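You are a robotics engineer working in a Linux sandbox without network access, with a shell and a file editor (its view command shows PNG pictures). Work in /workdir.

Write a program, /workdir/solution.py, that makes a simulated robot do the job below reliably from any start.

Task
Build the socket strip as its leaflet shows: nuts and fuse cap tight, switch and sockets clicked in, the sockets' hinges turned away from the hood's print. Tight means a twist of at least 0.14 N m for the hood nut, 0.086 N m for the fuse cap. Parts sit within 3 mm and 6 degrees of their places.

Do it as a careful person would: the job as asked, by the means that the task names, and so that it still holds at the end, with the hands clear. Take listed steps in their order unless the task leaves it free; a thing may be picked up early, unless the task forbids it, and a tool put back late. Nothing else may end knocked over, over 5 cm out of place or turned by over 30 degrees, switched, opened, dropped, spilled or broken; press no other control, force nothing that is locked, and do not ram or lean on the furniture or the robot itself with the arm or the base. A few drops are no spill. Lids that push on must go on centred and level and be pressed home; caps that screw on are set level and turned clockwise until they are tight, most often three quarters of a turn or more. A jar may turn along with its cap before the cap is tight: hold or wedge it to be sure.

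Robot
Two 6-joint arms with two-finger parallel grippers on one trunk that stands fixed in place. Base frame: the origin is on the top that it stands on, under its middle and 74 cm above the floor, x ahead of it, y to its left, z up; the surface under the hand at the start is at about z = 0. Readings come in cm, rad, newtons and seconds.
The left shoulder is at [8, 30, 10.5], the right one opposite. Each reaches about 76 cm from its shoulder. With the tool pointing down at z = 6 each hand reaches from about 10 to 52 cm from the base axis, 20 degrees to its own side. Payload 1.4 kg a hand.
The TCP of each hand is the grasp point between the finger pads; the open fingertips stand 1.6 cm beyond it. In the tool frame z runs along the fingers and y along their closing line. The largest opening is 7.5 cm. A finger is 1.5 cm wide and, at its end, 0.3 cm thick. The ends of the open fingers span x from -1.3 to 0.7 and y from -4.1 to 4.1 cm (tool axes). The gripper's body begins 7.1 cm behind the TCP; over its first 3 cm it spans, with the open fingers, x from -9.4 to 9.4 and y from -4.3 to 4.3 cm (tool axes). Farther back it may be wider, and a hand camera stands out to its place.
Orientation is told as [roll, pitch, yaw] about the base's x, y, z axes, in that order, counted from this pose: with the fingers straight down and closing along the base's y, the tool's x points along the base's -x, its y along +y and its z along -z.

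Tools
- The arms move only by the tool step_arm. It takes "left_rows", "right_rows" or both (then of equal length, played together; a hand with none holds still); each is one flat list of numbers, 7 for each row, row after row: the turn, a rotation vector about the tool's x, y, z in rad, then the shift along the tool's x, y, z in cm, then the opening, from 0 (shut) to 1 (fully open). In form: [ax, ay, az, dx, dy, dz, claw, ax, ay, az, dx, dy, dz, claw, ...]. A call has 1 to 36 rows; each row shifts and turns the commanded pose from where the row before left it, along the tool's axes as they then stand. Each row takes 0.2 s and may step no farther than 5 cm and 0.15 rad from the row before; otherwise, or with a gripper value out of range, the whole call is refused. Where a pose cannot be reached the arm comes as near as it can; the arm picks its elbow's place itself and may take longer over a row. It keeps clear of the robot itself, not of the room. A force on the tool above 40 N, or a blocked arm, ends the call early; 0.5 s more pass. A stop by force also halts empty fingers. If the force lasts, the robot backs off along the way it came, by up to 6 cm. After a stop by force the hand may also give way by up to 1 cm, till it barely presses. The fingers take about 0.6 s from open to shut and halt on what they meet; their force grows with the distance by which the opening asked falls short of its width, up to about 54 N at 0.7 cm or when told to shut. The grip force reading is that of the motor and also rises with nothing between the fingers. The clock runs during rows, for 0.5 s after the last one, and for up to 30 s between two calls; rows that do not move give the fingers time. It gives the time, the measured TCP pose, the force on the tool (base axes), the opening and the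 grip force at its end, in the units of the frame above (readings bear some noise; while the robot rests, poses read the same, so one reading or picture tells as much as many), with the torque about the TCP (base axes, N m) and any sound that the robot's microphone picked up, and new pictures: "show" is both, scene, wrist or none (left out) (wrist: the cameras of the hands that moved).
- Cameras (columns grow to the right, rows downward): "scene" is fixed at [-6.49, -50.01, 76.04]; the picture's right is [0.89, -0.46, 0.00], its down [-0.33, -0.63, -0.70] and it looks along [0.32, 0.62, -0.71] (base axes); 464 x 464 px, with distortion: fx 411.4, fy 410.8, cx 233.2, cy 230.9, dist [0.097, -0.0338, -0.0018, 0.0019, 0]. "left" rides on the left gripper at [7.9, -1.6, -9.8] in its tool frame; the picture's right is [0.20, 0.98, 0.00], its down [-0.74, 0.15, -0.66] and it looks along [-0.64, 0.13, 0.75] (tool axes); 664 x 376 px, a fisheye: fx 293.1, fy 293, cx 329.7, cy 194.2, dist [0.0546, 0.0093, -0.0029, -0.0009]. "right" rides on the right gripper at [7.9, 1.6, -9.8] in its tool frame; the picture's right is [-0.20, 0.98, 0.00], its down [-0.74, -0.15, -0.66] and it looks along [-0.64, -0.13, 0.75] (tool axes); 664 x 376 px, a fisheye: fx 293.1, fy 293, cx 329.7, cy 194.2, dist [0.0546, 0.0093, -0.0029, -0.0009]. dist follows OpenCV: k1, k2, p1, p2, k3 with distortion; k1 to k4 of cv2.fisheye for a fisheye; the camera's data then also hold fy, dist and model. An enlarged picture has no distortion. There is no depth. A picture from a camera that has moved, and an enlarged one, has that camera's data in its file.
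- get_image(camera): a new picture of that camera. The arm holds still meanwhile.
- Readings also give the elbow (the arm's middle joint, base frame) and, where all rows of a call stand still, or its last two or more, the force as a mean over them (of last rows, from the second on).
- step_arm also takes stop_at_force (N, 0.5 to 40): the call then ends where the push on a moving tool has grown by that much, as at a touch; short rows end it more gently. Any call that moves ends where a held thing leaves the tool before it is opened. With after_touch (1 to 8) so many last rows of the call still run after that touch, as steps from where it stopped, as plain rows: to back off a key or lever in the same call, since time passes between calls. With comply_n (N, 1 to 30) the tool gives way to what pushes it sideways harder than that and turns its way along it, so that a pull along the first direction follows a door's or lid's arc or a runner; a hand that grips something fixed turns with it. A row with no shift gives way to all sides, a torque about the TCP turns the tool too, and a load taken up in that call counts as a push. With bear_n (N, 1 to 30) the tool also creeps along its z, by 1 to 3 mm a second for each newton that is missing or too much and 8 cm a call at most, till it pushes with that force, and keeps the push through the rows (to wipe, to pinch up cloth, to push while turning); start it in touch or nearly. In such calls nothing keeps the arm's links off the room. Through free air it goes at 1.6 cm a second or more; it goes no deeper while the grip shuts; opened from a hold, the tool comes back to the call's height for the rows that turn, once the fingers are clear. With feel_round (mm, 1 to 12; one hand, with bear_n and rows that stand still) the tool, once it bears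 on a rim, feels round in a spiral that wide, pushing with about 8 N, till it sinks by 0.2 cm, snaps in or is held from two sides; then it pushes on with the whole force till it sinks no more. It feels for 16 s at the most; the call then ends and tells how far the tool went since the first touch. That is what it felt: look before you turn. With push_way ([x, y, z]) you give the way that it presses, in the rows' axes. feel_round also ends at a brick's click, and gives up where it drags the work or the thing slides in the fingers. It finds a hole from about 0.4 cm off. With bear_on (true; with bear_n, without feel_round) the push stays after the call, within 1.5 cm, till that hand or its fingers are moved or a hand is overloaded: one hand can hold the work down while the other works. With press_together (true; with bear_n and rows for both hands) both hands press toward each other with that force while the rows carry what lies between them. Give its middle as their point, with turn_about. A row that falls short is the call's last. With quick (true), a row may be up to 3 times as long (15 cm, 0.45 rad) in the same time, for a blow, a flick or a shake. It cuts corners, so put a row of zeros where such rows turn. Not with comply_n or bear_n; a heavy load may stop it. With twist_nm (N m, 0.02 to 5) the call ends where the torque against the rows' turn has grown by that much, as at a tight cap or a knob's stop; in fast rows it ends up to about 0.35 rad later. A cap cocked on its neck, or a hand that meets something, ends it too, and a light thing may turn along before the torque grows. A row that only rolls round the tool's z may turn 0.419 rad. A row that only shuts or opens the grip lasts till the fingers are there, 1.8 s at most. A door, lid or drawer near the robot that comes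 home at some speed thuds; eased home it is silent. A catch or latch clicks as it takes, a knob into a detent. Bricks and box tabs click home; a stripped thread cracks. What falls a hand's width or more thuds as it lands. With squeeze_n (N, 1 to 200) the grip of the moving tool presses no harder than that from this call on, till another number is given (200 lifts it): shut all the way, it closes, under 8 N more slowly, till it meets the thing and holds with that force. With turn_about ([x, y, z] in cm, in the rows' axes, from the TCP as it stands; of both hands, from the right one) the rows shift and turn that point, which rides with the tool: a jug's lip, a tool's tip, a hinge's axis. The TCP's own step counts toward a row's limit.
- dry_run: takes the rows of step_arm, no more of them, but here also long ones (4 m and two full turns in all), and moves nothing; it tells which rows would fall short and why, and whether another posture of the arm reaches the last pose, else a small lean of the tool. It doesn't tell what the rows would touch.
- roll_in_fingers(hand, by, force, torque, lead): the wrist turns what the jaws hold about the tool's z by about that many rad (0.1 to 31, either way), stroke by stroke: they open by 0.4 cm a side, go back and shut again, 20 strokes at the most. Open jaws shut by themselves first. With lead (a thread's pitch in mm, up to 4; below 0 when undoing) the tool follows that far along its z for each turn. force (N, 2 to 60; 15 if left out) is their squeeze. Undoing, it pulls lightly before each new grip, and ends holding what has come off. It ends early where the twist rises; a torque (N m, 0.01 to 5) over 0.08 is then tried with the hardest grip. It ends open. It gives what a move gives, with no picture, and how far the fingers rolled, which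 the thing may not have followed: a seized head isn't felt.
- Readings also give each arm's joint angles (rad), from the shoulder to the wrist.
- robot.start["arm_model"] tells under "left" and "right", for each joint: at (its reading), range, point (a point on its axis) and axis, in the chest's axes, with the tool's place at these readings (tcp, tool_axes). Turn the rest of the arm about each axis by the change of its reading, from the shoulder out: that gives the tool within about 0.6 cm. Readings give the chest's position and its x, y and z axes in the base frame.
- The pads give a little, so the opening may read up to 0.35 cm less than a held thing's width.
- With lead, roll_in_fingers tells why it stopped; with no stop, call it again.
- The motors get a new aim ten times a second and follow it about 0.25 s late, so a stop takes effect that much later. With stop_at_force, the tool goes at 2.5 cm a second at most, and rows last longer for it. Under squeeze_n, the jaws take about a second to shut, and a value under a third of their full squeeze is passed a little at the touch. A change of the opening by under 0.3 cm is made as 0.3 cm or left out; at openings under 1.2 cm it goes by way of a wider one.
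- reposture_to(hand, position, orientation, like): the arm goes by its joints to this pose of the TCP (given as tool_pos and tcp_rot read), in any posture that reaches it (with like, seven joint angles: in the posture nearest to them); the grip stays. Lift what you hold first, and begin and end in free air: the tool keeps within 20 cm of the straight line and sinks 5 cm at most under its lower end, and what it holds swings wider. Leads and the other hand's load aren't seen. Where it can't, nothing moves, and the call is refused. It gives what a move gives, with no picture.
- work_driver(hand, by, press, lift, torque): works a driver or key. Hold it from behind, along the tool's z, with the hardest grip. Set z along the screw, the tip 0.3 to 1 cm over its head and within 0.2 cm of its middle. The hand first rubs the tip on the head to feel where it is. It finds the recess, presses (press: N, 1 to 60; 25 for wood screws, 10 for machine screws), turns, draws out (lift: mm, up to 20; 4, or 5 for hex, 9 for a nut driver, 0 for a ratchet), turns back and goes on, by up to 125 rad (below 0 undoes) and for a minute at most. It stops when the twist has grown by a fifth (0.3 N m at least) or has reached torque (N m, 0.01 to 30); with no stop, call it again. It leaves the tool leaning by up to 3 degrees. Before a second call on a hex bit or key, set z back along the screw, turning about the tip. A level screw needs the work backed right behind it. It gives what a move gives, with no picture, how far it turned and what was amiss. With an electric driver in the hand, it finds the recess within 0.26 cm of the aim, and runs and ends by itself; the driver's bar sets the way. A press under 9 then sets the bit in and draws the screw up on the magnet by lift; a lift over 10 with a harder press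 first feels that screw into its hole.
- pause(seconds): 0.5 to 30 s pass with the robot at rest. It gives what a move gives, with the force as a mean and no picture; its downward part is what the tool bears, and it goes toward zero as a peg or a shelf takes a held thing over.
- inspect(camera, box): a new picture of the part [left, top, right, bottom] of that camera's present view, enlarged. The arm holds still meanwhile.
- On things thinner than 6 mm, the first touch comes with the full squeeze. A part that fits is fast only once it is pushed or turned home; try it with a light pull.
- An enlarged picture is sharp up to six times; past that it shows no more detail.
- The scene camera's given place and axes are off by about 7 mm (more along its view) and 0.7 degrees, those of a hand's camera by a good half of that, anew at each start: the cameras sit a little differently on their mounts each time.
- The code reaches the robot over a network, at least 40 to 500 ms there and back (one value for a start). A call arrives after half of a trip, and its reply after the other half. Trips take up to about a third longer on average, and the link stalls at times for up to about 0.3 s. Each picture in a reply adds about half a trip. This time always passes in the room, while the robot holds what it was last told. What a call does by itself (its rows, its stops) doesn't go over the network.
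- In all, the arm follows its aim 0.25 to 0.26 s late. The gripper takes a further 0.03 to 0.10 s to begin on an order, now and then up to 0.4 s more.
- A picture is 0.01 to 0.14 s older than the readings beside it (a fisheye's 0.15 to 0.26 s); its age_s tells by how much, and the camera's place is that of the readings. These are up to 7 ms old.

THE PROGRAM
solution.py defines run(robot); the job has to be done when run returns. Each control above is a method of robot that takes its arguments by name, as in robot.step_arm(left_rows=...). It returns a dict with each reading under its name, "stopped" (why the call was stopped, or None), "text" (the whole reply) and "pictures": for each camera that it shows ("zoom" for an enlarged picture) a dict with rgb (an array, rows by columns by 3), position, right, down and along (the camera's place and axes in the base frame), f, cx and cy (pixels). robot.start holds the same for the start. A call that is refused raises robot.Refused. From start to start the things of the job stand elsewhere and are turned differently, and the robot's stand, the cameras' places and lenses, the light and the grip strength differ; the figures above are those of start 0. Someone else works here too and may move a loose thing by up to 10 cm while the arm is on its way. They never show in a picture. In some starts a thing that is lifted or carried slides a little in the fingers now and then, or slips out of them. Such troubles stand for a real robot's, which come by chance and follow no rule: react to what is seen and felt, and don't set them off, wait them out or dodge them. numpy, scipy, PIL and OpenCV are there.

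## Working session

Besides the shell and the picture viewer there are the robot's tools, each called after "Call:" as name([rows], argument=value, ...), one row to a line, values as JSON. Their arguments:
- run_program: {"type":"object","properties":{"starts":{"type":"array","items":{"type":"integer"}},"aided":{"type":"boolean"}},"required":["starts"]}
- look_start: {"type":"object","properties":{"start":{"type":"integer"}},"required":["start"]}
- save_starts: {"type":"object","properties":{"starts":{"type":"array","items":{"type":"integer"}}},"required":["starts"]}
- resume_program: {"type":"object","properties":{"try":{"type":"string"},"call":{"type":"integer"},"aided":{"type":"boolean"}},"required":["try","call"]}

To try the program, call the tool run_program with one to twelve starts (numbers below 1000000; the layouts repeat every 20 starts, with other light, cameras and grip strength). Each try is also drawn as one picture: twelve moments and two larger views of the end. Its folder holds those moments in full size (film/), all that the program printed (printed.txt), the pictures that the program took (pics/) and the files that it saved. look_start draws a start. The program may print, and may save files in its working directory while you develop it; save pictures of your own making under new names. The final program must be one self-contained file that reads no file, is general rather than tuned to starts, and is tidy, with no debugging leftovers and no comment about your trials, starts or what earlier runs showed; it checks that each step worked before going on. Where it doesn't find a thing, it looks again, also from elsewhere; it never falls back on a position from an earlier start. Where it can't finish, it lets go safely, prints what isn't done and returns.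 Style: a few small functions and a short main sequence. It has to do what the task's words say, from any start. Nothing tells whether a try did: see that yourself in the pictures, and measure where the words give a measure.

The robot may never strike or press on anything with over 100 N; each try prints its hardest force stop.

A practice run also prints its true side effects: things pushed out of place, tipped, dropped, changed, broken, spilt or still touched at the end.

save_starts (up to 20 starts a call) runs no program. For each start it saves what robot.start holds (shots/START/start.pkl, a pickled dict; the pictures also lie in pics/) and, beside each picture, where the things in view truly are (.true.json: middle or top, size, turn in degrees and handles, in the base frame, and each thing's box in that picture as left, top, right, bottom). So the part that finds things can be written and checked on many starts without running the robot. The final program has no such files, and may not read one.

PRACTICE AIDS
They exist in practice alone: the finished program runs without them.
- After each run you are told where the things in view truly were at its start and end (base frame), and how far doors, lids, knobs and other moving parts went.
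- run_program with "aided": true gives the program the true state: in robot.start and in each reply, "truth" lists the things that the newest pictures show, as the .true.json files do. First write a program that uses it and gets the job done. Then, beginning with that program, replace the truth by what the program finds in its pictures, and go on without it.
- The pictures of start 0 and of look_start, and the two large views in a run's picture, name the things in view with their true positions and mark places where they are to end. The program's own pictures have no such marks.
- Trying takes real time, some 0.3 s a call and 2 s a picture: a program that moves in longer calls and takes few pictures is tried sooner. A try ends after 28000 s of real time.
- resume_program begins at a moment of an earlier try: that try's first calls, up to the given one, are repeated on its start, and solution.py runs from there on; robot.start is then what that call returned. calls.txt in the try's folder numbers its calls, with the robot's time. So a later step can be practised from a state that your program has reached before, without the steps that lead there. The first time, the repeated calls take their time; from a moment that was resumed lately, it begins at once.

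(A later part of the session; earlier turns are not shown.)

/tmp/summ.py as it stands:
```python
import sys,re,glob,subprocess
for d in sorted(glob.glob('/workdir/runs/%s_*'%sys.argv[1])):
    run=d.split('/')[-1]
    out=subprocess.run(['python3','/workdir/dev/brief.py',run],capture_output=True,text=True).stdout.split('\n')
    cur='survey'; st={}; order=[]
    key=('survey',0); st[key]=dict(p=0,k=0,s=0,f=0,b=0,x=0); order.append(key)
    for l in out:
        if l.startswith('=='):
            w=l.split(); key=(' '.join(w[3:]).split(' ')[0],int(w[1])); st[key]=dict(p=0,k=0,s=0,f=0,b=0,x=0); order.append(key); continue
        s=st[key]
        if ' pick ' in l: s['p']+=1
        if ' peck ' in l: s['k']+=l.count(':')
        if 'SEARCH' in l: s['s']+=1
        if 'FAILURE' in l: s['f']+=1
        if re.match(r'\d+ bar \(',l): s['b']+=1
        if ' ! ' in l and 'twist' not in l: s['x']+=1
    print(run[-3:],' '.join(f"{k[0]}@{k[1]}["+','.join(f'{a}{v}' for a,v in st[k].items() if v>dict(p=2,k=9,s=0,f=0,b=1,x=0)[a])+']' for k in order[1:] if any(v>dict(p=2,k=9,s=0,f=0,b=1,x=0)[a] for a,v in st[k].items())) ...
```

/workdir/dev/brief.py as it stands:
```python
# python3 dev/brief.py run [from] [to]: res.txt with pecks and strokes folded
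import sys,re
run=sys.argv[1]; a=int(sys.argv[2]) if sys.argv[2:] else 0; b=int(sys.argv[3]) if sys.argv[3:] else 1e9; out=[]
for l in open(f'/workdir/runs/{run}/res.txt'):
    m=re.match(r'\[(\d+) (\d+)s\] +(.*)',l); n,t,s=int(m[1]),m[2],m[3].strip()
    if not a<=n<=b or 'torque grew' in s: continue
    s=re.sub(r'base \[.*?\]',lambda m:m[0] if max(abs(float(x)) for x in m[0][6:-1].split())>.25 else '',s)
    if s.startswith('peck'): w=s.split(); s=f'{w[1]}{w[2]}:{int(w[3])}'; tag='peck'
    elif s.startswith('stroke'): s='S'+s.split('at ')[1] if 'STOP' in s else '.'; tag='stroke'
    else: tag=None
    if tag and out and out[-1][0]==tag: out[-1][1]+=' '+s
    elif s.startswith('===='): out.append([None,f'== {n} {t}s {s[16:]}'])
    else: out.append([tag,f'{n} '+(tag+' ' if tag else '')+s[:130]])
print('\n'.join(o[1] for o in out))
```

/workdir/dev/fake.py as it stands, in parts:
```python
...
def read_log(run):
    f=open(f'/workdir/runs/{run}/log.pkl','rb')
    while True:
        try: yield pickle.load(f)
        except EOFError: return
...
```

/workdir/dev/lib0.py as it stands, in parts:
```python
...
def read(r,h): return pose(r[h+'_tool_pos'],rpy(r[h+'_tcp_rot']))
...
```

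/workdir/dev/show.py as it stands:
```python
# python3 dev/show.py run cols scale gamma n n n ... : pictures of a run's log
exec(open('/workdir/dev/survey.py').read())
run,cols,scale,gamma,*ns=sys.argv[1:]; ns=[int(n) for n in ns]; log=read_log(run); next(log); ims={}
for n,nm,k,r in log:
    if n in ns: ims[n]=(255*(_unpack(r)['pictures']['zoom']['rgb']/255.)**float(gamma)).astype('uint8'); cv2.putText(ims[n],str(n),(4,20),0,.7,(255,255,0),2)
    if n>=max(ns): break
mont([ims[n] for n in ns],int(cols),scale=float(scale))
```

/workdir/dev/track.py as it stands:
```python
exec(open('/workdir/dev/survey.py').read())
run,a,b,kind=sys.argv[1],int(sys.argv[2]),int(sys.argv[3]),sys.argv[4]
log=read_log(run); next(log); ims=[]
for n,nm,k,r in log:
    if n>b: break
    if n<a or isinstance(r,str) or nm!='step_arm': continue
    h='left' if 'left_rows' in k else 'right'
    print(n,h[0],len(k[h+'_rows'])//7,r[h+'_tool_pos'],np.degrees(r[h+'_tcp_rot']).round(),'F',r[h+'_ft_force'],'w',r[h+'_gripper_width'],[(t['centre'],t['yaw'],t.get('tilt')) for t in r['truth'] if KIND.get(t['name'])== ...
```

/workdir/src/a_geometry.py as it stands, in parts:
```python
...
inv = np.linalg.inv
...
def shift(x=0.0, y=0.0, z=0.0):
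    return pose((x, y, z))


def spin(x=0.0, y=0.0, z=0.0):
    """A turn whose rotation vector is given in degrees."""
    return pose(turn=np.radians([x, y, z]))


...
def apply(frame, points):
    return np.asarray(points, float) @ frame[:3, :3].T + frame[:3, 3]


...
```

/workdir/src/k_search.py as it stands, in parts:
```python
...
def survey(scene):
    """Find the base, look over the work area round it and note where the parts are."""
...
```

Call:
run_program(starts=[363,366,370,374,375,376,377,378,385,387,393,399], aided=true)

```text
start 363: the program ran to its end; ended at 1677 s after 683 calls; force stops 0; side effects: none; picture: runs/051_start363/film.png
truly, at the start (base frame, cm): strip base middle [33.1, 19.3, 2.9], turned -86.0 degrees; brown bus bar middle [18.1, 44.5, 0.7], turned -2.0 degrees; green bus bar middle [17.8, 38.0, 0.7], turned 174.0 degrees; blue bus bar middle [39.7, 39.6, 0.7], turned 174.0 degrees; terminal block middle [18.8, 31.9, 0.8], turned -34.0 degrees; strip gland middle [48.9, 45.3, 1.2], turned 42.0 degrees; strip hood middle [45.4, 18.4, 1.9], turned -78.0 degrees; cartridge fuse middle [31.7, 45.0, 2.0], turned -99.0 degrees; hood nut middle [16.0, 21.2, 0.6], turned 15.0 degrees; hood nut middle [33.1, -2.4, 0.6], turned 57.0 degrees; snap-in socket middle [18.3, 9.2, 1.8], turned -19.0 degrees; snap-in socket middle [23.8, -5.3, 1.8], turned -88.0 degrees; snap-in socket middle [50.8, -7.2, 1.8], turned -151.0 degrees; rocker switch middle [22.7, 19.9, 1.4], turned -73.0 degrees; fuse cap middle [10.0, -0.8, 0.8], turned -109.0 degrees; rail nut middle [40.3, -20.5, 0.9], turned -90.0 degrees
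truly, at the end (base frame, cm): strip base middle [33.3, 19.1, 2.9], turned -81.0 degrees; brown bus bar middle [32.0, 14.6, 1.0], turned -81.0 degrees; green bus bar middle [34.0, 14.9, 1.0], turned 99.0 degrees; blue bus bar middle [36.0, 15.2, 1.0], turned 99.0 degrees; strip gland middle [30.6, 35.2, 1.5], turned -171.0 degrees; strip hood middle [33.3, 19.1, 2.2], turned -81.0 degrees; cartridge fuse middle [31.8, 28.3, 4.0], turned -114.0 degrees; hood nut middle [35.6, 5.3, 4.7], turned 49.0 degrees; snap-in socket middle [34.1, 15.0, 3.5], turned -81.0 degrees; snap-in socket middle [35.0, 9.4, 3.5], turned -81.0 degrees; snap-in socket middle [33.2, 20.5, 3.5], turned -81.0 degrees; rocker switch middle [32.3, 25.2, 3.8], turned -80.0 degrees; socket lid middle [33.0, 20.5, 5.2], turned to -0.0 degrees (shut 0.0, open 115.0); mounting rail middle [29.8, -27.0, 0.4], turned 0.0 degrees; breaker box base middle [27.9, -44.0, 4.0], turned -90.0 degrees; fuse block middle [31.4, 44.8, 0.7], turned -99.0 degrees
truly, parts that move: socket lid turns from 0 (shut) to 115 (open) degrees: -0 at the start, -0 to -0 on the way, -0 at the end
socket: the left fingers missed their grip
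The socket strip is built.

start 366: the program ran to its end; ended at 1483 s after 657 calls; force stops 0; side effects: none; picture: runs/051_start366/film.png
truly, at the start (base frame, cm): strip base middle [31.9, 11.2, 2.9], turned -87.0 degrees; brown bus bar middle [28.0, 37.7, 0.7], turned -1.0 degrees; green bus bar middle [39.0, 40.6, 0.7], turned 88.0 degrees; blue bus bar middle [29.3, 32.2, 0.7], turned 14.0 degrees; terminal block middle [15.5, 35.4, 0.8], turned -38.0 degrees; strip gland middle [21.9, 5.5, 1.2], turned -63.0 degrees; strip hood middle [44.0, 9.6, 1.9], turned -87.0 degrees; cartridge fuse middle [52.5, 27.8, 2.0], turned -108.0 degrees; hood nut middle [19.7, 11.4, 0.6], turned -116.0 degrees; hood nut middle [15.7, 7.1, 0.6], turned -82.0 degrees; snap-in socket middle [23.2, -12.1, 1.8], turned 94.0 degrees; snap-in socket middle [14.9, -15.2, 1.8], turned 106.0 degrees; snap-in socket middle [39.4, -12.9, 1.8], turned 83.0 degrees; rocker switch middle [21.2, 24.5, 1.4], turned -131.0 degrees; fuse cap middle [21.0, -3.8, 0.8], turned 26.0 degrees; rail nut middle [40.3, -30.5, 0.9], turned -90.0 degrees
truly, at the end (base frame, cm): strip base middle [31.0, 11.1, 2.9], turned -85.0 degrees; brown bus bar middle [29.4, 6.7, 1.0], turned -85.0 degrees; green bus bar middle [31.4, 6.9, 1.0], turned -85.0 degrees; blue bus bar middle [33.4, 7.0, 1.0], turned -85.0 degrees; strip hood middle [31.0, 11.1, 2.2], turned -85.0 degrees; cartridge fuse middle [30.2, 20.4, 4.0], turned -117.0 degrees; hood nut middle [29.9, 24.0, 4.7], turned -94.0 degrees; hood nut middle [32.3, -2.9, 4.7], turned 56.0 degrees; snap-in socket middle [31.0, 12.5, 3.5], turned -85.0 degrees; snap-in socket middle [32.0, 1.4, 3.5], turned -85.0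 degrees; snap-in socket middle [31.5, 6.9, 3.5], turned -85.0 degrees; rocker switch middle [30.5, 17.3, 3.8], turned -85.0 degrees; fuse cap middle [30.2, 20.4, 5.1], turned -165.0 degrees; mounting rail middle [29.8, -37.0, 0.4], turned 0.0 degrees; slide-in gland middle [33.0, -30.5, 1.2], turned -90.0 degrees; earth bar middle [26.3, -27.5, 1.1], turned -90.0 degrees
truly, parts that move: socket lid turns from 0 (shut) to 115 (open) degrees: -0 at the start, -0 to -0 on the way, -0 at the end
The socket strip is built.

start 370: the program ran to its end; ended at 1590 s after 649 calls; force stops 0; side effects: none; picture: runs/051_start370/film.png
truly, at the start (base frame, cm): strip base middle [31.8, 11.5, 2.9], turned -90.0 degrees; brown bus bar middle [22.2, 35.4, 0.7], turned 2.0 degrees; green bus bar middle [26.5, 39.8, 0.7], turned 0.0 degrees; blue bus bar middle [31.5, 30.3, 0.7], turned -4.0 degrees; terminal block middle [15.9, 8.3, 0.8], turned 13.0 degrees; strip gland middle [46.2, 30.1, 1.2], turned 177.0 degrees; strip hood middle [46.5, 6.4, 1.9], turned -98.0 degrees; cartridge fuse middle [52.3, 28.5, 2.0], turned -102.0 degrees; hood nut middle [24.3, -21.0, 0.6], turned -102.0 degrees; hood nut middle [20.0, 12.9, 0.6], turned 169.0 degrees; snap-in socket middle [15.5, -11.8, 1.8], turned 33.0 degrees; snap-in socket middle [34.9, -18.0, 1.8], turned -109.0 degrees; snap-in socket middle [23.1, 3.7, 1.8], turned 105.0 degrees; rocker switch middle [21.0, 23.7, 1.4], turned -112.0 degrees; fuse cap middle [24.6, 11.0, 0.8], turned 64.0 degrees; rail nut middle [40.3, -30.5, 0.9], turned -90.0 degrees
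truly, at the end (base frame, cm): strip base middle [31.0, 11.0, 2.9], turned -87.0 degrees; brown bus bar middle [29.3, 6.6, 1.0], turned 93.0 degrees; green bus bar middle [31.3, 6.7, 1.0], turned -87.0 degrees; blue bus bar middle [33.3, 6.9, 1.0], turned -86.0 degrees; strip gland middle [30.1, 27.3, 1.5], turned -177.0 degrees; strip hood middle [31.0, 11.0, 2.2], turned -87.0 degrees; cartridge fuse middle [30.4, 20.3, 4.0], turned -59.0 degrees; hood nut middle [31.9, -3.0, 4.7], turned -40.0 degrees; hood nut middle [30.2, 23.9, 4.7], turned 39.0 degrees; snap-in socket middle [31.7, 1.2, 3.5], turned -86.0 degrees; snap-in socket middle [31.3, 6.8, 3.5], turned -87.0 degrees; mounting rail middle [29.8, -37.0, 0.4], turned 0.0 degrees; slide-in gland middle [33.0, -30.5, 1.2], turned -90.0 degrees; earth bar middle [26.3, -27.5, 1.1], turned -90.0 degrees; neutral bar middle [21.3, -27.5, 1.1], turned -90.0 degrees; slide-in gland middle [33.0, -24.5, 1.2], turned -90.0 degrees
truly, parts that move: socket lid turns from 0 (shut) to 115 (open) degrees: -0 at the start, -0 to -0 on the way, -0 at the end
The socket strip is built.

start 374: the program ran to its end; ended at 1640 s after 688 calls; force stops 0; side effects: none; picture: runs/051_start374/film.png
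truly, at the start (base frame, cm): strip base middle [32.6, 12.3, 2.9], turned -88.0 degrees; brown bus bar middle [20.3, 36.8, 0.7], turned 17.0 degrees; green bus bar middle [18.5, 7.3, 0.7], turned -104.0 degrees; blue bus bar middle [29.7, 31.1, 0.7], turned -5.0 degrees; terminal block middle [25.3, 14.7, 0.8], turned 161.0 degrees; strip gland middle [35.1, 36.7, 1.2], turned -4.0 degrees; strip hood middle [44.7, 11.4, 1.9], turned -86.0 degrees; cartridge fuse middle [42.3, 36.0, 2.0], turned -86.0 degrees; hood nut middle [12.7, 2.8, 0.6], turned -46.0 degrees; hood nut middle [52.5, 4.3, 0.6], turned -86.0 degrees; snap-in socket middle [24.8, -19.6, 1.8], turned 174.0 degrees; snap-in socket middle [29.3, -11.8, 1.8], turned -110.0 degrees; snap-in socket middle [43.5, -16.5, 1.8], turned 129.0 degrees; rocker switch middle [13.1, 12.3, 1.4], turned -85.0 degrees; fuse cap middle [24.4, 25.6, 0.8], turned -55.0 degrees; rail nut middle [40.3, -30.5, 0.9], turned -90.0 degrees
truly, at the end (base frame, cm): strip base middle [33.0, 12.4, 2.9], turned -81.0 degrees; brown bus bar middle [31.7, 7.9, 1.0], turned -81.0 degrees; blue bus bar middle [35.7, 8.5, 1.0], turned -81.0 degrees; terminal block middle [32.1, 18.5, 1.1], turned 99.0 degrees; strip gland middle [30.6, 28.6, 1.5], turned -171.0 degrees; strip hood middle [33.0, 12.4, 2.2], turned -81.0 degrees; cartridge fuse middle [31.5, 21.7, 4.0], turned 96.0 degrees; hood nut middle [31.0, 25.2, 4.7], turned 52.0 degrees; hood nut middle [35.2, -1.5, 4.7], turned -125.0 degrees; snap-in socket middle [34.6, 2.7, 3.5], turned -82.0 degrees; snap-in socket middle [32.9, 13.8, 3.5], turned -82.0 degrees; snap-in socket middle [33.8, 8.2, 3.5], turned -82.0 degrees; rocker switch middle [32.1, 18.5, 3.8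], turned -81.0 degrees; fuse cap middle [31.6, 21.7, 5.1], turned 56.0 degrees; mounting rail middle [29.8, -37.0, 0.4], turned 0.0 degrees; slide-in gland middle [33.0, -30.5, 1.2], turned -90.0 degrees
truly, parts that move: socket lid turns from 0 (shut) to 115 (open) degrees: -0 at the start, -0 to -0 on the way, -0 at the end
The socket strip is built.

start 375: the program ran to its end; ended at 1572 s after 679 calls; force stops 0; side effects: none; picture: runs/051_start375/film.png
truly, at the start (base frame, cm): strip base middle [31.2, 21.4, 2.9], turned -78.0 degrees; brown bus bar middle [12.5, 42.4, 0.7], turned 102.0 degrees; green bus bar middle [36.1, 49.5, 0.7], turned 12.0 degrees; blue bus bar middle [25.4, 42.8, 0.7], turned 175.0 degrees; terminal block middle [18.0, 14.3, 0.8], turned -124.0 degrees; strip gland middle [50.8, 42.0, 1.2], turned 177.0 degrees; strip hood middle [45.7, 18.1, 1.9], turned -101.0 degrees; cartridge fuse middle [42.5, 43.2, 2.0], turned -60.0 degrees; hood nut middle [44.0, -1.9, 0.6], turned 110.0 degrees; hood nut middle [21.1, 8.6, 0.6], turned 43.0 degrees; snap-in socket middle [13.2, 2.6, 1.8], turned -22.0 degrees; snap-in socket middle [22.6, 0.7, 1.8], turned 88.0 degrees; snap-in socket middle [36.9, -3.0, 1.8], turned -94.0 degrees; rocker switch middle [25.1, -7.0, 1.4], turned -20.0 degrees; fuse cap middle [29.4, 0.0, 0.8], turned -30.0 degrees; rail nut middle [40.3, -20.5, 0.9], turned -90.0 degrees
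truly, at the end (base frame, cm): strip base middle [30.4, 21.8, 2.9], turned -72.0 degrees; brown bus bar middle [29.8, 17.1, 1.0], turned 107.0 degrees; green bus bar middle [31.7, 17.7, 1.0], turned -72.0 degrees; blue bus bar middle [33.6, 18.3, 1.0], turned 107.0 degrees; strip hood middle [30.4, 21.8, 2.2], turned -72.0 degrees; hood nut middle [34.6, 8.4, 4.7], turned 74.0 degrees; hood nut middle [26.5, 34.1, 4.7], turned -81.0 degrees; snap-in socket middle [31.7, 17.8, 3.5], turned -72.0 degrees; snap-in socket middle [30.1, 23.1, 3.5], turned -72.0 degrees; snap-in socket middle [33.4, 12.4, 3.5], turned -73.0 degrees; rocker switch middle [28.5, 27.7, 3.8], turned -73.0 degrees; fuse cap middle [27.5, 30.7, 5.1], turned -64.0 degrees; socket lid middle [29.9, 23.1, 5.2], turned to -0.0 degrees (shut 0.0, open 115.0); mounting rail middle [29.8, -27.0, 0.4], turned 0.0 degrees; breaker box base middle [27.9, -44.0, 4.0], turned -90.0 degrees; socket lid middle [31.5, 17.7, 5.2], turned to -0.0 degrees (shut 0.0, open 115.0)
truly, parts that move: socket lid turns from 0 (shut) to 115 (open) degrees: -0 at the start, -0 to -0 on the way, -0 at the end; socket lid turns from 0 (shut) to 115 (open) degrees: -0 at the start, -0 to -0 on the way, -0 at the end; socket lid turns from 0 (shut) to 115 (open) degrees: -0 at the start, -0 to -0 on the way, -0 at the end
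The socket strip is built.

start 376: the program ran to its end; ended at 1477 s after 665 calls; force stops 0; side effects: none; picture: runs/051_start376/film.png
truly, at the start (base frame, cm): strip base middle [30.7, 11.8, 2.9], turned -91.0 degrees; brown bus bar middle [21.5, 33.3, 0.7], turned -21.0 degrees; green bus bar middle [40.8, 38.2, 0.7], turned -176.0 degrees; blue bus bar middle [39.0, 41.1, 0.7], turned -3.0 degrees; terminal block middle [52.5, 7.6, 0.8], turned 120.0 degrees; strip gland middle [23.4, 22.8, 1.2], turned -38.0 degrees; strip hood middle [43.1, 12.5, 1.9], turned -100.0 degrees; cartridge fuse middle [43.1, 33.7, 2.0], turned -97.0 degrees; hood nut middle [9.9, 15.8, 0.6], turned 95.0 degrees; hood nut middle [14.7, 4.3, 0.6], turned -54.0 degrees; snap-in socket middle [22.0, 6.9, 1.8], turned -106.0 degrees; snap-in socket middle [26.2, -14.2, 1.8], turned -3.0 degrees; snap-in socket middle [36.1, -16.0, 1.8], turned -74.0 degrees; rocker switch middle [23.6, -6.8, 1.4], turned -40.0 degrees; fuse cap middle [44.0, -15.5, 0.8], turned -16.0 degrees; rail nut middle [40.3, -30.5, 0.9], turned -90.0 degrees
truly, at the end (base frame, cm): strip base middle [29.8, 12.0, 2.9], turned -87.0 degrees; brown bus bar middle [28.0, 7.7, 1.0], turned -87.0 degrees; green bus bar middle [30.0, 7.8, 1.0], turned 93.0 degrees; blue bus bar middle [32.0, 7.9, 1.0], turned -87.0 degrees; terminal block middle [29.5, 18.2, 1.1], turned -87.0 degrees; strip gland middle [29.0, 28.4, 1.5], turned -177.0 degrees; strip hood middle [29.8, 12.0, 2.2], turned -87.0 degrees; cartridge fuse middle [29.3, 21.3, 4.0], turned -150.0 degrees; hood nut middle [30.6, -2.0, 4.7], turned -120.0 degrees; hood nut middle [29.1, 25.0, 4.7], turned -101.0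 degrees; snap-in socket middle [30.5, 2.2, 3.5], turned -87.0 degrees; snap-in socket middle [30.2, 7.8, 3.5], turned -87.0 degrees; fuse cap middle [29.3, 21.4, 5.1], turned 154.0 degrees; mounting rail middle [29.8, -37.0, 0.4], turned 0.0 degrees; slide-in gland middle [33.0, -30.5, 1.2], turned -90.0 degrees; earth bar middle [26.3, -27.5, 1.1], turned -90.0 degrees
truly, parts that move: socket lid turns from 0 (shut) to 115 (open) degrees: -0 at the start, -0 to -0 on the way, -0 at the end
The socket strip is built.

start 377: the program ran to its end; ended at 1622 s after 648 calls; force stops 0; side effects: none; picture: runs/051_start377/film.png
truly, at the start (base frame, cm): strip base middle [34.3, 21.5, 2.9], turned -90.0 degrees; brown bus bar middle [30.4, 45.0, 0.7], turned -10.0 degrees; green bus bar middle [31.1, 49.4, 0.7], turned 0.0 degrees; blue bus bar middle [18.5, 35.7, 0.7], turned -106.0 degrees; terminal block middle [25.4, 15.2, 0.8], turned 86.0 degrees; strip gland middle [22.8, 22.4, 1.2], turned 14.0 degrees; strip hood middle [46.4, 16.3, 1.9], turned 85.0 degrees; cartridge fuse middle [43.1, 38.2, 2.0], turned -67.0 degrees; hood nut middle [17.5, 5.5, 0.6], turned -31.0 degrees; hood nut middle [19.1, 14.0, 0.6], turned -126.0 degrees; snap-in socket middle [35.2, -6.7, 1.8], turned -94.0 degrees; snap-in socket middle [26.5, 0.3, 1.8], turned 164.0 degrees; snap-in socket middle [48.7, -8.6, 1.8], turned -112.0 degrees; rocker switch middle [25.0, 32.5, 1.4], turned -129.0 degrees; fuse cap middle [16.6, -5.9, 0.8], turned 87.0 degrees; rail nut middle [40.3, -20.5, 0.9], turned -90.0 degrees
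truly, at the end (base frame, cm): strip base middle [33.9, 21.5, 2.9], turned -88.0 degrees; brown bus bar middle [32.0, 17.2, 1.0], turned -87.0 degrees; green bus bar middle [34.0, 17.3, 1.0], turned -87.0 degrees; blue bus bar middle [36.0, 17.4, 1.0], turned 92.0 degrees; terminal block middle [33.6, 27.7, 1.1], turned -88.0 degrees; strip gland middle [33.2, 37.9, 1.5], turned -178.0 degrees; strip hood middle [33.9, 21.5, 2.2], turned -88.0 degrees; cartridge fuse middle [33.4, 30.8, 4.0], turned 89.0 degrees; hood nut middle [34.4, 7.5, 4.7], turned -16.0 degrees; snap-in socket middle [34.1, 17.3, 3.5], turned -87.0 degrees; snap-in socket middle [34.4, 11.7, 3.5], turned -88.0 degrees; snap-in socket middle [33.9, 22.9, 3.5], turned -88.0 degrees; rocker switch middle [33.6, 27.7, 3.8], turned -88.0 degrees; socket lid middle [33.7, 22.9, 5.2], turned to -0.0 degrees (shut 0.0, open 115.0); mounting rail middle [29.8, -27.0, 0.4], turned 0.0 degrees; breaker box base middle [27.9, -44.0, 4.0], turned -90.0 degrees
truly, parts that move: socket lid turns from 0 (shut) to 115 (open) degrees: -0 at the start, -0 to -0 on the way, -0 at the end
The socket strip is built.

start 378: the program ran to its end; ended at 1586 s after 671 calls; force stops 0; side effects: none; picture: runs/051_start378/film.png
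truly, at the start (base frame, cm): strip base middle [31.8, 11.5, 2.9], turned -90.0 degrees; brown bus bar middle [29.2, 33.2, 0.7], turned 179.0 degrees; green bus bar middle [21.7, 37.8, 0.7], turned 174.0 degrees; blue bus bar middle [14.2, 16.8, 0.7], turned -80.0 degrees; terminal block middle [23.7, 13.4, 0.8], turned 111.0 degrees; strip gland middle [14.5, -1.4, 1.2], turned -133.0 degrees; strip hood middle [46.7, 9.9, 1.9], turned -86.0 degrees; cartridge fuse middle [46.8, 35.1, 2.0], turned -65.0 degrees; hood nut middle [47.3, -21.0, 0.6], turned -104.0 degrees; hood nut middle [18.4, -7.6, 0.6], turned 87.0 degrees; snap-in socket middle [26.5, -16.5, 1.8], turned -31.0 degrees; snap-in socket middle [38.8, -13.9, 1.8], turned 29.0 degrees; snap-in socket middle [52.1, -14.5, 1.8], turned -176.0 degrees; rocker switch middle [8.4, -1.5, 1.4], turned 158.0 degrees; fuse cap middle [20.1, -1.3, 0.8], turned -61.0 degrees; rail nut middle [40.3, -30.5, 0.9], turned -90.0 degrees
truly, at the end (base frame, cm): strip base middle [30.8, 11.0, 2.9], turned -87.0 degrees; brown bus bar middle [29.0, 6.7, 1.0], turned 93.0 degrees; green bus bar middle [31.0, 6.8, 1.0], turned 93.0 degrees; terminal block middle [30.5, 17.2, 1.1], turned 92.0 degrees; strip hood middle [30.8, 11.0, 2.2], turned -87.0 degrees; cartridge fuse middle [30.4, 20.5, 4.0], turned 89.0 degrees; hood nut middle [31.4, -3.0, 4.7], turned -85.0 degrees; hood nut middle [30.2, 24.0, 4.7], turned -50.0 degrees; snap-in socket middle [31.1, 6.8, 3.5], turned -88.0 degrees; snap-in socket middle [31.4, 1.2, 3.5], turned -87.0 degrees; snap-in socket middle [30.9, 12.4, 3.5], turned -87.0 degrees; rocker switch middle [30.6, 17.2, 3.8], turned -88.0 degrees; fuse cap middle [30.4, 20.4, 5.1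], turned -61.0 degrees; mounting rail middle [29.8, -37.0, 0.4], turned 0.0 degrees; slide-in gland middle [33.0, -30.5, 1.2], turned -90.0 degrees; earth bar middle [26.3, -27.5, 1.1], turned -90.0 degrees
truly, parts that move: socket lid turns from 0 (shut) to 115 (open) degrees: -0 at the start, -0 to -0 on the way, -0 at the end
The socket strip is built.

start 385: the program ran to its end; ended at 1607 s after 684 calls; force stops 0; side effects: none; picture: runs/051_start385/film.png
truly, at the start (base frame, cm): strip base middle [32.6, 12.3, 2.9], turned -96.0 degrees; brown bus bar middle [27.4, 35.1, 0.7], turned 22.0 degrees; green bus bar middle [53.5, 37.8, 0.7], turned 92.0 degrees; blue bus bar middle [53.5, 13.2, 0.7], turned 91.0 degrees; terminal block middle [28.9, 43.2, 0.8], turned 63.0 degrees; strip gland middle [18.1, 7.3, 1.2], turned 61.0 degrees; strip hood middle [45.3, 10.7, 1.9], turned -86.0 degrees; cartridge fuse middle [46.2, 30.8, 2.0], turned -85.0 degrees; hood nut middle [22.5, -17.4, 0.6], turned 30.0 degrees; hood nut middle [24.1, 14.3, 0.6], turned 106.0 degrees; snap-in socket middle [12.8, -8.2, 1.8], turned 77.0 degrees; snap-in socket middle [51.4, -14.7, 1.8], turned -39.0 degrees; snap-in socket middle [33.3, -13.9, 1.8], turned 74.0 degrees; rocker switch middle [26.4, -11.8, 1.4], turned 78.0 degrees; fuse cap middle [19.1, 21.7, 0.8], turned 51.0 degrees; rail nut middle [40.3, -30.5, 0.9], turned -90.0 degrees
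truly, at the end (base frame, cm): strip base middle [33.1, 12.4, 2.9], turned -92.0 degrees; brown bus bar middle [31.0, 8.2, 1.0], turned -92.0 degrees; green bus bar middle [33.0, 8.2, 1.0], turned -91.0 degrees; blue bus bar middle [35.0, 8.1, 1.0], turned 89.0 degrees; terminal block middle [33.2, 18.5, 1.1], turned 89.0 degrees; strip hood middle [33.1, 12.4, 2.2], turned -92.0 degrees; cartridge fuse middle [33.4, 21.8, 4.0], turned 56.0 degrees; hood nut middle [33.5, 25.4, 4.7], turned 48.0 degrees; hood nut middle [32.7, -1.6, 4.7], turned 111.0 degrees; snap-in socket middle [32.9, 2.6, 3.5], turned -91.0 degrees; snap-in socket middle [33.2, 13.8, 3.5], turned -92.0 degrees; snap-in socket middle [33.1, 8.2, 3.5], turned -91.0 degrees; rocker switch middle [33.3, 18.6, 3.8], turned -92.0 degrees; fuse cap middle [33.4, 21.8, 5.1], turned -179.0 degrees; mounting rail middle [29.8, -37.0, 0.4], turned 0.0 degrees; slide-in gland middle [33.0, -30.5, 1.2], turned -90.0 degrees
truly, parts that move: socket lid turns from 0 (shut) to 115 (open) degrees: -0 at the start, -0 to -0 on the way, -0 at the end
The socket strip is built.

start 387: the program ran to its end; ended at 1228 s after 533 calls; force stops 0; side effects: none; picture: runs/051_start387/film.png
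truly, at the start (base frame, cm): strip base middle [32.5, 13.1, 2.9], turned -96.0 degrees; brown bus bar middle [36.0, 41.4, 0.7], turned -119.0 degrees; green bus bar middle [49.3, 40.1, 0.7], turned 13.0 degrees; blue bus bar middle [21.2, 34.0, 0.7], turned 13.0 degrees; terminal block middle [13.4, -5.4, 0.8], turned -16.0 degrees; strip gland middle [22.5, 19.8, 1.2], turned 58.0 degrees; strip hood middle [44.2, 10.9, 1.9], turned -89.0 degrees; cartridge fuse middle [44.4, 30.7, 2.0], turned -100.0 degrees; hood nut middle [18.1, 3.5, 0.6], turned 54.0 degrees; hood nut middle [20.0, 12.6, 0.6], turned 119.0 degrees; snap-in socket middle [38.8, -9.7, 1.8], turned -167.0 degrees; snap-in socket middle [53.1, -17.9, 1.8], turned 68.0 degrees; snap-in socket middle [1.8, -11.6, 1.8], turned -110.0 degrees; rocker switch middle [16.4, -13.0, 1.4], turned 53.0 degrees; fuse cap middle [47.4, -11.4, 0.8], turned -54.0 degrees; fuse block middle [44.4, 30.7, 0.7], turned -100.0 degrees
truly, at the end (base frame, cm): strip base middle [31.5, 12.6, 2.9], turned -93.0 degrees; brown bus bar middle [29.3, 8.5, 1.0], turned 87.0 degrees; green bus bar middle [31.3, 8.4, 1.0], turned -93.0 degrees; blue bus bar middle [33.3, 8.3, 1.0], turned 87.0 degrees; terminal block middle [31.9, 18.8, 1.1], turned 87.0 degrees; strip gland middle [32.5, 29.0, 1.5], turned 177.0 degrees; strip hood middle [31.6, 12.6, 2.2], turned -93.0 degrees; cartridge fuse middle [32.1, 22.0, 4.0], turned 6.0 degrees; hood nut middle [30.8, -1.3, 4.7], turned -168.0 degrees; hood nut middle [32.3, 25.6, 4.7], turned -91.0 degrees; snap-in socket middle [38.8, -9.7, 1.8], turned -167.0 degrees; snap-in socket middle [53.1, -17.9, 1.8], turned 68.0 degrees; snap-in socket middle [1.8, -11.6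, 1.8], turned -110.0 degrees; rocker switch middle [16.4, -13.0, 1.4], turned 53.0 degrees; fuse cap middle [30.8, 23.9, 5.1], turned 138.0 degrees; mounting rail middle [29.8, -37.0, 0.4], turned 0.0 degrees
truly, parts that move: socket lid turns from 0 (shut) to 115 (open) degrees: -0 at the start, -0 to -0 on the way, -0 at the end
cap: the fingers missed the knob
cap: the cap is not to be seen at its seat
cap: the cap is not to be seen at its seat
cap: no hand can take the cap
cap: no hand can take the cap
Stopped: the cap could not be fitted. Not fitted: cap, switch, socket, socket, socket

start 393: the program ran to its end; ended at 1840 s after 690 calls; force stops 0; side effects: none; picture: runs/051_start393/film.png
truly, at the start (base frame, cm): strip base middle [32.9, 29.7, 2.9], turned -87.0 degrees; brown bus bar middle [31.2, 60.1, 0.7], turned -178.0 degrees; green bus bar middle [12.8, 49.8, 0.7], turned -121.0 degrees; blue bus bar middle [52.3, 49.4, 0.7], turned 98.0 degrees; terminal block middle [29.6, 50.0, 0.8], turned 175.0 degrees; strip gland middle [15.6, 25.3, 1.2], turned -63.0 degrees; strip hood middle [42.8, 30.2, 1.9], turned -88.0 degrees; cartridge fuse middle [44.2, 52.6, 2.0], turned -119.0 degrees; hood nut middle [15.1, 30.9, 0.6], turned -69.0 degrees; hood nut middle [51.9, 25.8, 0.6], turned 173.0 degrees; snap-in socket middle [23.0, 13.9, 1.8], turned 80.0 degrees; snap-in socket middle [34.9, 7.9, 1.8], turned -78.0 degrees; snap-in socket middle [46.2, 6.0, 1.8], turned -148.0 degrees; rocker switch middle [23.3, 44.0, 1.4], turned -31.0 degrees; fuse cap middle [22.8, 38.2, 0.8], turned 143.0 degrees; breaker box cover middle [45.2, -34.0, 3.8], turned -90.0 degrees
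truly, at the end (base frame, cm): strip base middle [33.0, 29.1, 2.9], turned -81.0 degrees; brown bus bar middle [31.6, 24.7, 1.0], turned 99.0 degrees; green bus bar middle [33.6, 25.0, 1.0], turned 99.0 degrees; blue bus bar middle [35.6, 25.3, 1.0], turned -81.0 degrees; terminal block middle [32.0, 35.3, 1.1], turned 99.0 degrees; strip gland middle [30.5, 45.3, 1.5], turned -171.0 degrees; strip hood middle [33.0, 29.1, 2.2], turned -81.0 degrees; cartridge fuse middle [31.5, 38.3, 4.0], turned -112.0 degrees; hood nut middle [35.1, 15.3, 4.7], turned 89.0 degrees; hood nut middle [31.0, 42.0, 4.7], turned -48.0 degrees; snap-in socket middle [34.5, 19.5, 3.5], turned -81.0 degrees; snap-in socket middle [33.7, 25.0, 3.5], turned -81.0 degrees; snap-in socket middle [32.8, 30.5, 3.5], turned -81.0 degrees; rocker switch middle [32.0, 35.3, 3.8], turned -81.0 degrees; fuse cap middle [31.5, 38.4, 5.1], turned 139.0 degrees; socket lid middle [32.6, 30.5, 5.2], turned to -0.0 degrees (shut 0.0, open 115.0)
truly, parts that move: socket lid turns from 0 (shut) to 115 (open) degrees: -0 at the start, -0 to -0 on the way, -0 at the end
The socket strip is built.

start 399: the program ran to its end; ended at 1753 s after 790 calls; force stops 0; side effects: none; picture: runs/051_start399/film.png
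truly, at the start (base frame, cm): strip base middle [26.6, 6.3, 2.9], turned -90.0 degrees; brown bus bar middle [23.1, 30.9, 0.7], turned -3.0 degrees; green bus bar middle [26.0, 35.2, 0.7], turned 0.0 degrees; blue bus bar middle [5.0, 16.2, 0.7], turned 154.0 degrees; terminal block middle [17.3, 0.0, 0.8], turned -137.0 degrees; strip gland middle [45.6, 4.1, 1.2], turned 111.0 degrees; strip hood middle [38.3, 6.5, 1.9], turned -90.0 degrees; cartridge fuse middle [47.4, 27.9, 2.0], turned -73.0 degrees; hood nut middle [7.8, -0.6, 0.6], turned -134.0 degrees; snap-in socket middle [18.5, -22.4, 1.8], turned 177.0 degrees; snap-in socket middle [16.2, -13.9, 1.8], turned -93.0 degrees; snap-in socket middle [45.0, -17.8, 1.8], turned 146.0 degrees; rocker switch middle [41.4, 25.6, 1.4], turned 100.0 degrees; fuse cap middle [20.0, 9.5, 0.8], turned -175.0 degrees; rail nut middle [35.3, -29.5, 0.9], turned -90.0 degrees; cover nut middle [41.3, -32.5, 0.7], turned -90.0 degrees
truly, at the end (base frame, cm): strip base middle [25.9, 6.2, 2.9], turned -88.0 degrees; brown bus bar middle [24.0, 1.9, 1.0], turned -88.0 degrees; green bus bar middle [26.0, 2.0, 1.0], turned -88.0 degrees; strip gland middle [25.5, 22.6, 1.5], turned -178.0 degrees; strip hood middle [25.9, 6.2, 2.2], turned -89.0 degrees; cartridge fuse middle [25.7, 15.6, 4.0], turned 120.0 degrees; hood nut middle [25.6, 19.2, 4.7], turned -165.0 degrees; hood nut middle [26.3, -7.8, 4.7], turned 114.0 degrees; snap-in socket middle [26.3, -3.6, 3.5], turned -89.0 degrees; snap-in socket middle [26.1, 2.0, 3.5], turned -89.0 degrees; snap-in socket middle [26.0, 7.6, 3.5], turned -89.0 degrees; rocker switch middle [25.8, 12.4, 3.8], turned -89.0 degrees; fuse cap middle [25.7, 15.6, 5.1],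 turned -86.0 degrees; slide-in gland middle [28.0, -35.5, 1.2], turned -90.0 degrees; slide-in gland middle [28.0, -29.5, 1.2], turned -90.0 degrees; earth bar middle [21.3, -32.5, 1.1], turned -90.0 degrees
truly, parts that move: socket lid turns from 0 (shut) to 115 (open) degrees: -0 at the start, -0 to -0 on the way, -0 at the end; socket lid turns from 0 (shut) to 115 (open) degrees: -0 at the start, -0 to -0 on the way, -0 at the end; socket lid turns from 0 (shut) to 115 (open) degrees: -0 at the start, -0 to -0 on the way, -0 at the end; socket lid turns from 0 (shut) to 115 (open) degrees: -0 at the start, -0 to -0 on the way, -0 at the end; socket lid turns from 0 (shut) to 115 (open) degrees: -0 at the start, -0 to -0 on the way, -0 at the end; socket lid turns from 0 (shut) to 115 (open) degrees: -0 at the start, -0 to -0 on the way, -0 at the end; socket lid turns from 0 (shut) to 115 (open) degrees: -0 at the start, -0 to -0 on the way, -0 at the end; socket lid turns from 0 (shut) to 115 (open) degrees: -0 at the start, -0 to -0 on the way, -0 at the end
socket: the right fingers missed their grip
socket: the right fingers missed their grip
The socket strip is built.
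```

```bash
cd /workdir; export OMP_NUM_THREADS=1; python3 /tmp/summ.py 051; python3 dev/brief.py 051_start387 440 560 | cut -c1-220; python3 dev/track.py 051_start387 478 520 cap | cut -c1-150
```

```text
363 socket@643[s1,f1]
366 brown@64[b2] blue@117[b2]
370 hood@191[s1] socket@540[k11]
374 cap@443[k21]
375 green@108[b2] gland@158[k12]
376 nut@215[s1,f1] cap@436[s1,f1]
377 hood@181[k10]
378 green@88[b3] socket@550[k10]
385 green@91[b3] fuse@418[k11]
387 hood@192[k10] cap@434[s5,f6]
393 socket@614[k10]
399 green@129[b3] gland@212[s1] fuse@512[k22] cap@558[k13] socket@655[p4,s2,f2]
445 grip off (+15 -30 +4|-2.1 -0.8 +0.0) w 1.85
455 pick cap (27.3 -9.6 0.0|88) left cost 1.6 yaw 300 tilt 0 lean 0 to (32.6 21.7 5.0|146)
461 grip off (+7 -6 +43|-1.0 -0.5 +0.1) w 1.85
463 sight (+21 -2 +179|-0.1 -0.6 -0.6)  w 1.85
464 peck +8-6:25
465 sight (+6 -9 +31|-0.8 -0.8 +0.1)  w 1.85
465 touch (+6 -9 +31|-0.8 -0.8 +0.1)
466 peck -1-6:61
467 sight (-28 -4 +59|-0.9 +0.6 -0.8)  w 1.85
471 seating (-8 +6 -83|-0.7 -0.7 -0.1) 
477 stroke .
479 FAILURE the fingers missed the knob
482 SEARCH strip
486 place strip (31.9 13.1 0.0|-92)
489 FAILURE the cap is not to be seen at its seat
489 SEARCH strip
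493 place strip (31.9 13.1 0.0|-92)
496 FAILURE the cap is not to be seen at its seat
496 SEARCH strip
500 place strip (31.8 13.1 0.0|-92)
500 SEARCH cap
528 place cap (29.4 50.5 0.9|116)
529 FAILURE no hand can take the cap
529 SEARCH strip
532 place strip (31.8 13.0 0.0|-92)
533 FAILURE no hand can take the cap
533 FAILURE the cap could not be fitted
533 END cpu 91
478 l 36 [32.29, 21.71, 6.56] [  1.   0. 101.] F [0.6, 0.1, -1.1] w 3.12 [([30.4, 23.9, 5.1], 139.0, 90)]
479 l 1 [32.24, 21.71, 6.55] [  1.  -0. 101.] F [0.1, 1.0, -0.3] w 0.47 [([30.8, 23.9, 5.1], 138.0, 90)]
480 l 1 [32.24, 21.73, 6.55] [  1.  -0. 101.] F [-0.8, -0.7, 0.1] w 1.27 [([30.8, 23.9, 5.1], 138.0, 90)]
481 l 6 [32.2, 21.78, 7.83] [  1.  -0. 101.] F [0.3, -0.1, -0.5] w 1.27 [([30.8, 23.9, 5.1], 138.0, 90)]
482 l 6 [32.04, 21.83, 8.57] [  2.  -0. 101.] F [0.2, -0.5, -1.7] w 1.27 [([30.8, 23.9, 5.1], 138.0, 90)]
483 l 20 [26.82, 34.95, 20.5] [ -1. -29.  14.] F [-0.2, 0.7, -1.8] w 1.27 [([30.8, 23.9, 5.1], 138.0, 90)]
485 r 30 [25.93, 14.49, 16.27] [  -6.   16. -179.] F [-0.2, -2.8, -1.0] w 7.49 [([30.8, 23.9, 5.1], 138.0, 90)]
487 r 30 [26.37, -35.7, 22.96] [ -3. -36.  -8.] F [2.0, 0.6, 3.0] w 7.49 [([30.8, 23.9, 5.1], 138.0, 90)]
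488 l 16 [31.85, 22.49, 8.31] [ 1.  0. 91.] F [0.0, 0.9, 1.4] w 3.17 [([30.8, 23.9, 5.1], 138.0, 90)]
490 l 16 [26.86, 35.0, 20.55] [ -1. -29.  14.] F [0.6, -1.2, -0.4] w 3.17 [([30.8, 23.9, 5.1], 138.0, 90)]
492 r 30 [25.71, 14.88, 16.96] [  -6.   16. -179.] F [-1.7, -6.4, -1.8] w 7.49 [([30.8, 23.9, 5.1], 138.0, 90)]
494 r 30 [26.47, -35.8, 22.92] [ -3. -36.  -9.] F [1.1, 1.3, 3.1] w 7.49 [([30.8, 23.9, 5.1], 138.0, 90)]
495 l 16 [31.98, 22.36, 8.51] [ 1.  0. 90.] F [0.2, 0.1, 2.1] w 3.17 [([30.8, 23.9, 5.1], 138.0, 90)]
497 l 16 [26.94, 34.91, 20.39] [ -1. -29.  14.] F [1.2, -1.9, -1.8] w 3.17 [([30.8, 23.9, 5.1], 138.0, 90)]
499 r 30 [25.97, 14.86, 17.14] [  -6.   16. -179.] F [-1.1, -5.7, -4.0] w 7.49 [([30.8, 23.9, 5.1], 138.0, 90)]
501 r 30 [26.45, -35.76, 22.86] [ -3. -36.  -8.] F [1.7, 0.9, 2.2] w 7.49 [([30.8, 23.9, 5.1], 138.0, 90)]
503 l 17 [32.9, 26.75, 14.3] [ 0. 15. 81.] F [-4.0, 0.4, -1.7] w 7.49 [([30.8, 23.9, 5.1], 138.0, 90)]
506 l 19 [20.82, 49.81, 14.39] [ -0.  15. -20.] F [0.2, -0.8, -0.1] w 7.49 [([30.8, 23.9, 5.1], 138.0, 90)]
510 l 14 [31.15, 51.01, 14.05] [ -1.  14. -79.] F [0.0, 0.2, -0.3] w 7.49 [([30.8, 23.9, 5.1], 138.0, 90)]
516 l 36 [10.31, 53.04, 14.27] [  1.  15. 160.] F [-0.2, 3.4, 0.8] w 7.49 [([30.8, 23.9, 5.1], 138.0, 90)]
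517 l 1 [10.31, 53.04, 14.27] [  1.  15. 160.] F [0.7, 1.7, 1.0] w 7.49 [([30.8, 23.9, 5.1], 138.0, 90)]
520 l 11 [26.37, 42.81, 14.26] [  1.  14. 161.] F [0.4, 2.8, 2.7] w 7.49 [([30.8, 23.9, 5.1], 138.0, 90)]
```

```bash
cd /workdir; export OMP_NUM_THREADS=1; cat > dev/rel.py <<'E'
# python3 dev/rel.py run a b "true name": true pose of a thing in the strip's frame
exec(open('/workdir/dev/survey.py').read())
run,a,b,name=sys.argv[1],int(sys.argv[2]),int(sys.argv[3]),sys.argv[4]
log=read_log(run); next(log)
for n,nm,k,r in log:
    if n>b: break
    if n<a or isinstance(r,str) or nm!='step_arm': continue
    h='left' if 'left_rows' in k else 'right'
    base=[t for t in r['truth'] if t['name']=='strip base'][0]; B=shift(*base['centre'][:2])@spin(z=base['yaw'])
    print(n,h[0],len(k[h+'_rows'])//7,'tool',apply(inv(B),r[h+'_tool_pos']).round(2),'F',r[h+'_ft_force'],'w',r[h+'_gripper_width'],[(apply(inv(B),t['centre']).round(2).tolist(),t['yaw'],t.get('tilt')) for t in r['truth'] if t['name'] in name.split(',')])
E
python3 dev/rel.py 051_start387 458 479 "fuse cap,cartridge fuse" | cut -c1-200; grep "^\[46[1-9]\]\|^\[47[01]\]" runs/051_start387/trace.txt | grep "fit " | cut -c1-100; python3 dev/show.py 051_start387 3 0.6 1 463 465 467 471; python3 dev/brief.py 051_start376 215 260 | cut -c1-200;  python3 dev/brief.py 051_start376 436 490 | cut -c1-200
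```

```text
458 l 1 tool [22.11 -3.38  2.11] F [-0.4, 0.1, 0.6] w 3.3 [([-9.33, 0.05, 4.0], 86.0, 0), ([22.2, -3.46, 0.8], 33.0, 0)]
459 l 1 tool [22.12 -3.43  2.11] F [-0.2, -0.2, 0.6] w 1.85 [([-9.33, 0.05, 4.0], 86.0, 0), ([22.1, -3.47, 0.8], 33.0, 0)]
460 l 10 tool [21.92 -3.48  9.24] F [-1.5, 1.9, -1.6] w 1.85 [([-9.33, 0.05, 4.0], 86.0, 0), ([22.1, -3.47, 7.9], 33.0, 1)]
462 l 14 tool [-9.56  0.04  7.82] F [1.2, -0.3, 1.3] w 1.85 [([-9.33, 0.05, 4.0], 86.0, 0), ([-9.31, -0.15, 7.0], 90.0, 1)]
464 l 16 tool [-9.44  0.16  6.27] F [1.5, 0.3, 5.2] w 1.85 [([-9.33, 0.05, 4.0], 86.0, 0), ([-9.33, 0.05, 5.5], 90.0, 0)]
466 l 13 tool [-9.32  0.29  6.57] F [-2.1, 0.0, 3.1] w 1.85 [([-9.31, -0.15, 4.0], 87.0, 0), ([-9.13, 0.16, 5.8], 89.0, 1)]
468 l 1 tool [-9.27  0.26  6.6 ] F [-1.6, 1.0, 0.5] w 1.85 [([-9.31, -0.15, 4.0], 87.0, 0), ([-9.13, 0.16, 5.8], 89.0, 1)]
469 l 1 tool [-9.28  0.28  6.61] F [-0.2, 0.6, -1.0] w 2.65 [([-9.32, -0.05, 4.0], 87.0, 2), ([-8.64, 0.3, 5.5], 54.0, 52)]
470 l 8 tool [-9.26  0.19  8.49] F [1.7, 1.4, -1.6] w 2.65 [([-9.31, -0.15, 4.0], 87.0, 1), ([-8.54, 0.21, 5.5], 47.0, 51)]
472 l 9 tool [-9.4  -0.08  6.46] F [0.7, 0.7, -0.7] w 3.15 [([-9.31, -0.15, 4.0], 87.0, 1), ([-8.54, 0.21, 5.5], 47.0, 51)]
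473 l 1 tool [-9.42 -0.07  6.46] F [-0.2, -0.3, 0.1] w 1.85 [([-9.31, -0.15, 4.0], 87.0, 0), ([-8.42, 0.01, 5.6], 43.0, 47)]
474 l 3 tool [-9.62 -0.31  6.15] F [0.9, -0.2, 19.9] w 1.82 [([-9.31, -0.15, 4.0], 87.0, 1), ([-8.51, -0.09, 5.5], 44.0, 48)]
475 l 31 tool [-9.41 -0.45  6.14] F [1.3, 0.3, 19.4] w 1.82 [([-9.41, -0.16, 4.0], 11.0, 4), ([-10.15, 0.29, 5.5], -178.0, 48)]
476 l 2 tool [-9.39 -0.3   6.31] F [1.2, -0.3, 2.1] w 1.82 [([-9.41, -0.16, 4.0], 11.0, 4), ([-10.15, 0.29, 5.5], -179.0, 48)]
477 l 1 tool [-9.43 -0.29  6.31] F [1.0, 0.3, 0.1] w 3.12 [([-9.31, -0.15, 4.0], 11.0, 0), ([-10.76, 0.45, 5.1], 152.0, 90)]
478 l 36 tool [-9.14  0.77  6.56] F [0.6, 0.1, -1.1] w 3.12 [([-9.31, 0.08, 4.0], 12.0, 0), ([-11.27, -1.19, 5.1], 139.0, 90)]
479 l 1 tool [-9.14  0.26  6.55] F [0.1, 1.0, -0.3] w 0.47 [([-9.42, 0.11, 4.0], 6.0, 1), ([-11.25, -1.29, 5.1], 138.0, 90)]
[461]   fit cap q=0.75 n=124 d=[-0.    0.07  0.3 ] [-1.  -0.5  0.1]
[463]   fit strip q=0.82 n=236 d=[-0.   -0.03 -0.09] [-0.5  0.2 -0. ]
[463]   fit strip q=0.79 n=308 d=[ 0.01 -0.   -0.07] [-0.2  0.  -0. ]
[463]   fit cap q=0.74 n=84 d=[-0.02  0.01  0.02] [-0.1  0.   0. ]
[465]   fit strip q=0.82 n=220 d=[ 0.02 -0.06 -0.08] [-0.4  0.1 -0.2]
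[465]   fit strip q=0.85 n=220 d=[ 0.03 -0.03 -0.06] [-0.   0.  -0.2]
[465]   fit cap q=0.78 n=74 d=[-0.01  0.    0.02] [-0.7 -0.6  0. ]
[467]   fit strip q=0.89 n=218 d=[-0.18 -0.19 -0.03] [-0.5  0.1  0.6]
[467]   fit strip q=0.83 n=214 d=[-0.17 -0.16 -0.01] [-0.1  0.   0.6]
[467]   fit cap q=0.72 n=75 d=[ 0.02 -0.01 -0.01] [-0.3 -0.3 -0. ]
[471]   fit strip q=0.77 n=298 d=[ 0.08 -0.04  0.04] [ 0.1  0.  -0.2]
[471]   fit strip q=0.78 n=298 d=[ 0.08 -0.04  0.05] [ 0.   0.  -0.2]
[471]   fit cap q=0.42 n=72 d=[-0.08  0.06 -0.83] [-0.7 -0.7 -0.1]
[471]   fit cap q=0.05 n=112 d=[ 0.01 -0.01  0.24] [ 0.1  0.2 -0. ]
215 rim h+8 roll +0.1
215 hood down True
== 215 401s nut
218 pick nut (14.6 4.0 0.0|-0) left cost 0.7 yaw 320 tilt 0 lean 0 to (30.3 24.8 5.8|-20)
223 grip off (+9 -4 -30|-0.1 -0.3 +0.2) w 2.08
225 FAILURE the strip is not where it was
225 SEARCH strip
228 place strip (30.0 11.7 0.0|-90)
230 sight (-24 -19 +247|+0.0 +1.1 -0.6)  w 2.08
231 peck +11-8:79
232 sight (+16 -1 +76|-0.1 +0.4 -0.2)  w 2.08
236 seating (+9 +0 +32|+0.4 +1.1 +0.0) 
242 stroke . . . .
436 seating (+2 -1 +17|+0.6 +0.5 +0.0) 
== 436 978s cap
441 pick cap (44.2 -15.7 0.0|0) right cost 0.6 yaw 300 tilt 0 lean 0 to (29.0 -8.4 0.0|30)
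447 grip off (+15 -32 -22|-2.0 -0.5 +0.1) w 1.87
458 pick cap (28.5 -8.5 0.0|-2) left cost 1.5 yaw 210 tilt 0 lean 0 to (29.6 21.0 5.0|-178)
465 grip off (-14 -10 -45|-1.1 +2.1 -0.1) w 1.89
467 FAILURE the strip is not where it was
467 SEARCH strip
470 place strip (29.7 11.6 0.0|-88)
472 sight (+23 -10 +121|-0.6 -0.7 -0.9)  w 1.89
473 peck +11+10:49
474 sight (+9 +5 +55|+0.1 +0.5 +0.2)  w 1.89
474 touch (+19 +13 +76|+0.1 +0.5 +0.2)
475 peck -6+13:76 -8-0:74 -3-9:53
478 sight (-6 -6 +29|-0.3 +0.4 +0.2)  w 1.89
482 seating (-5 -6 +32|-0.5 +0.1 +0.1) 
488 stroke .
```

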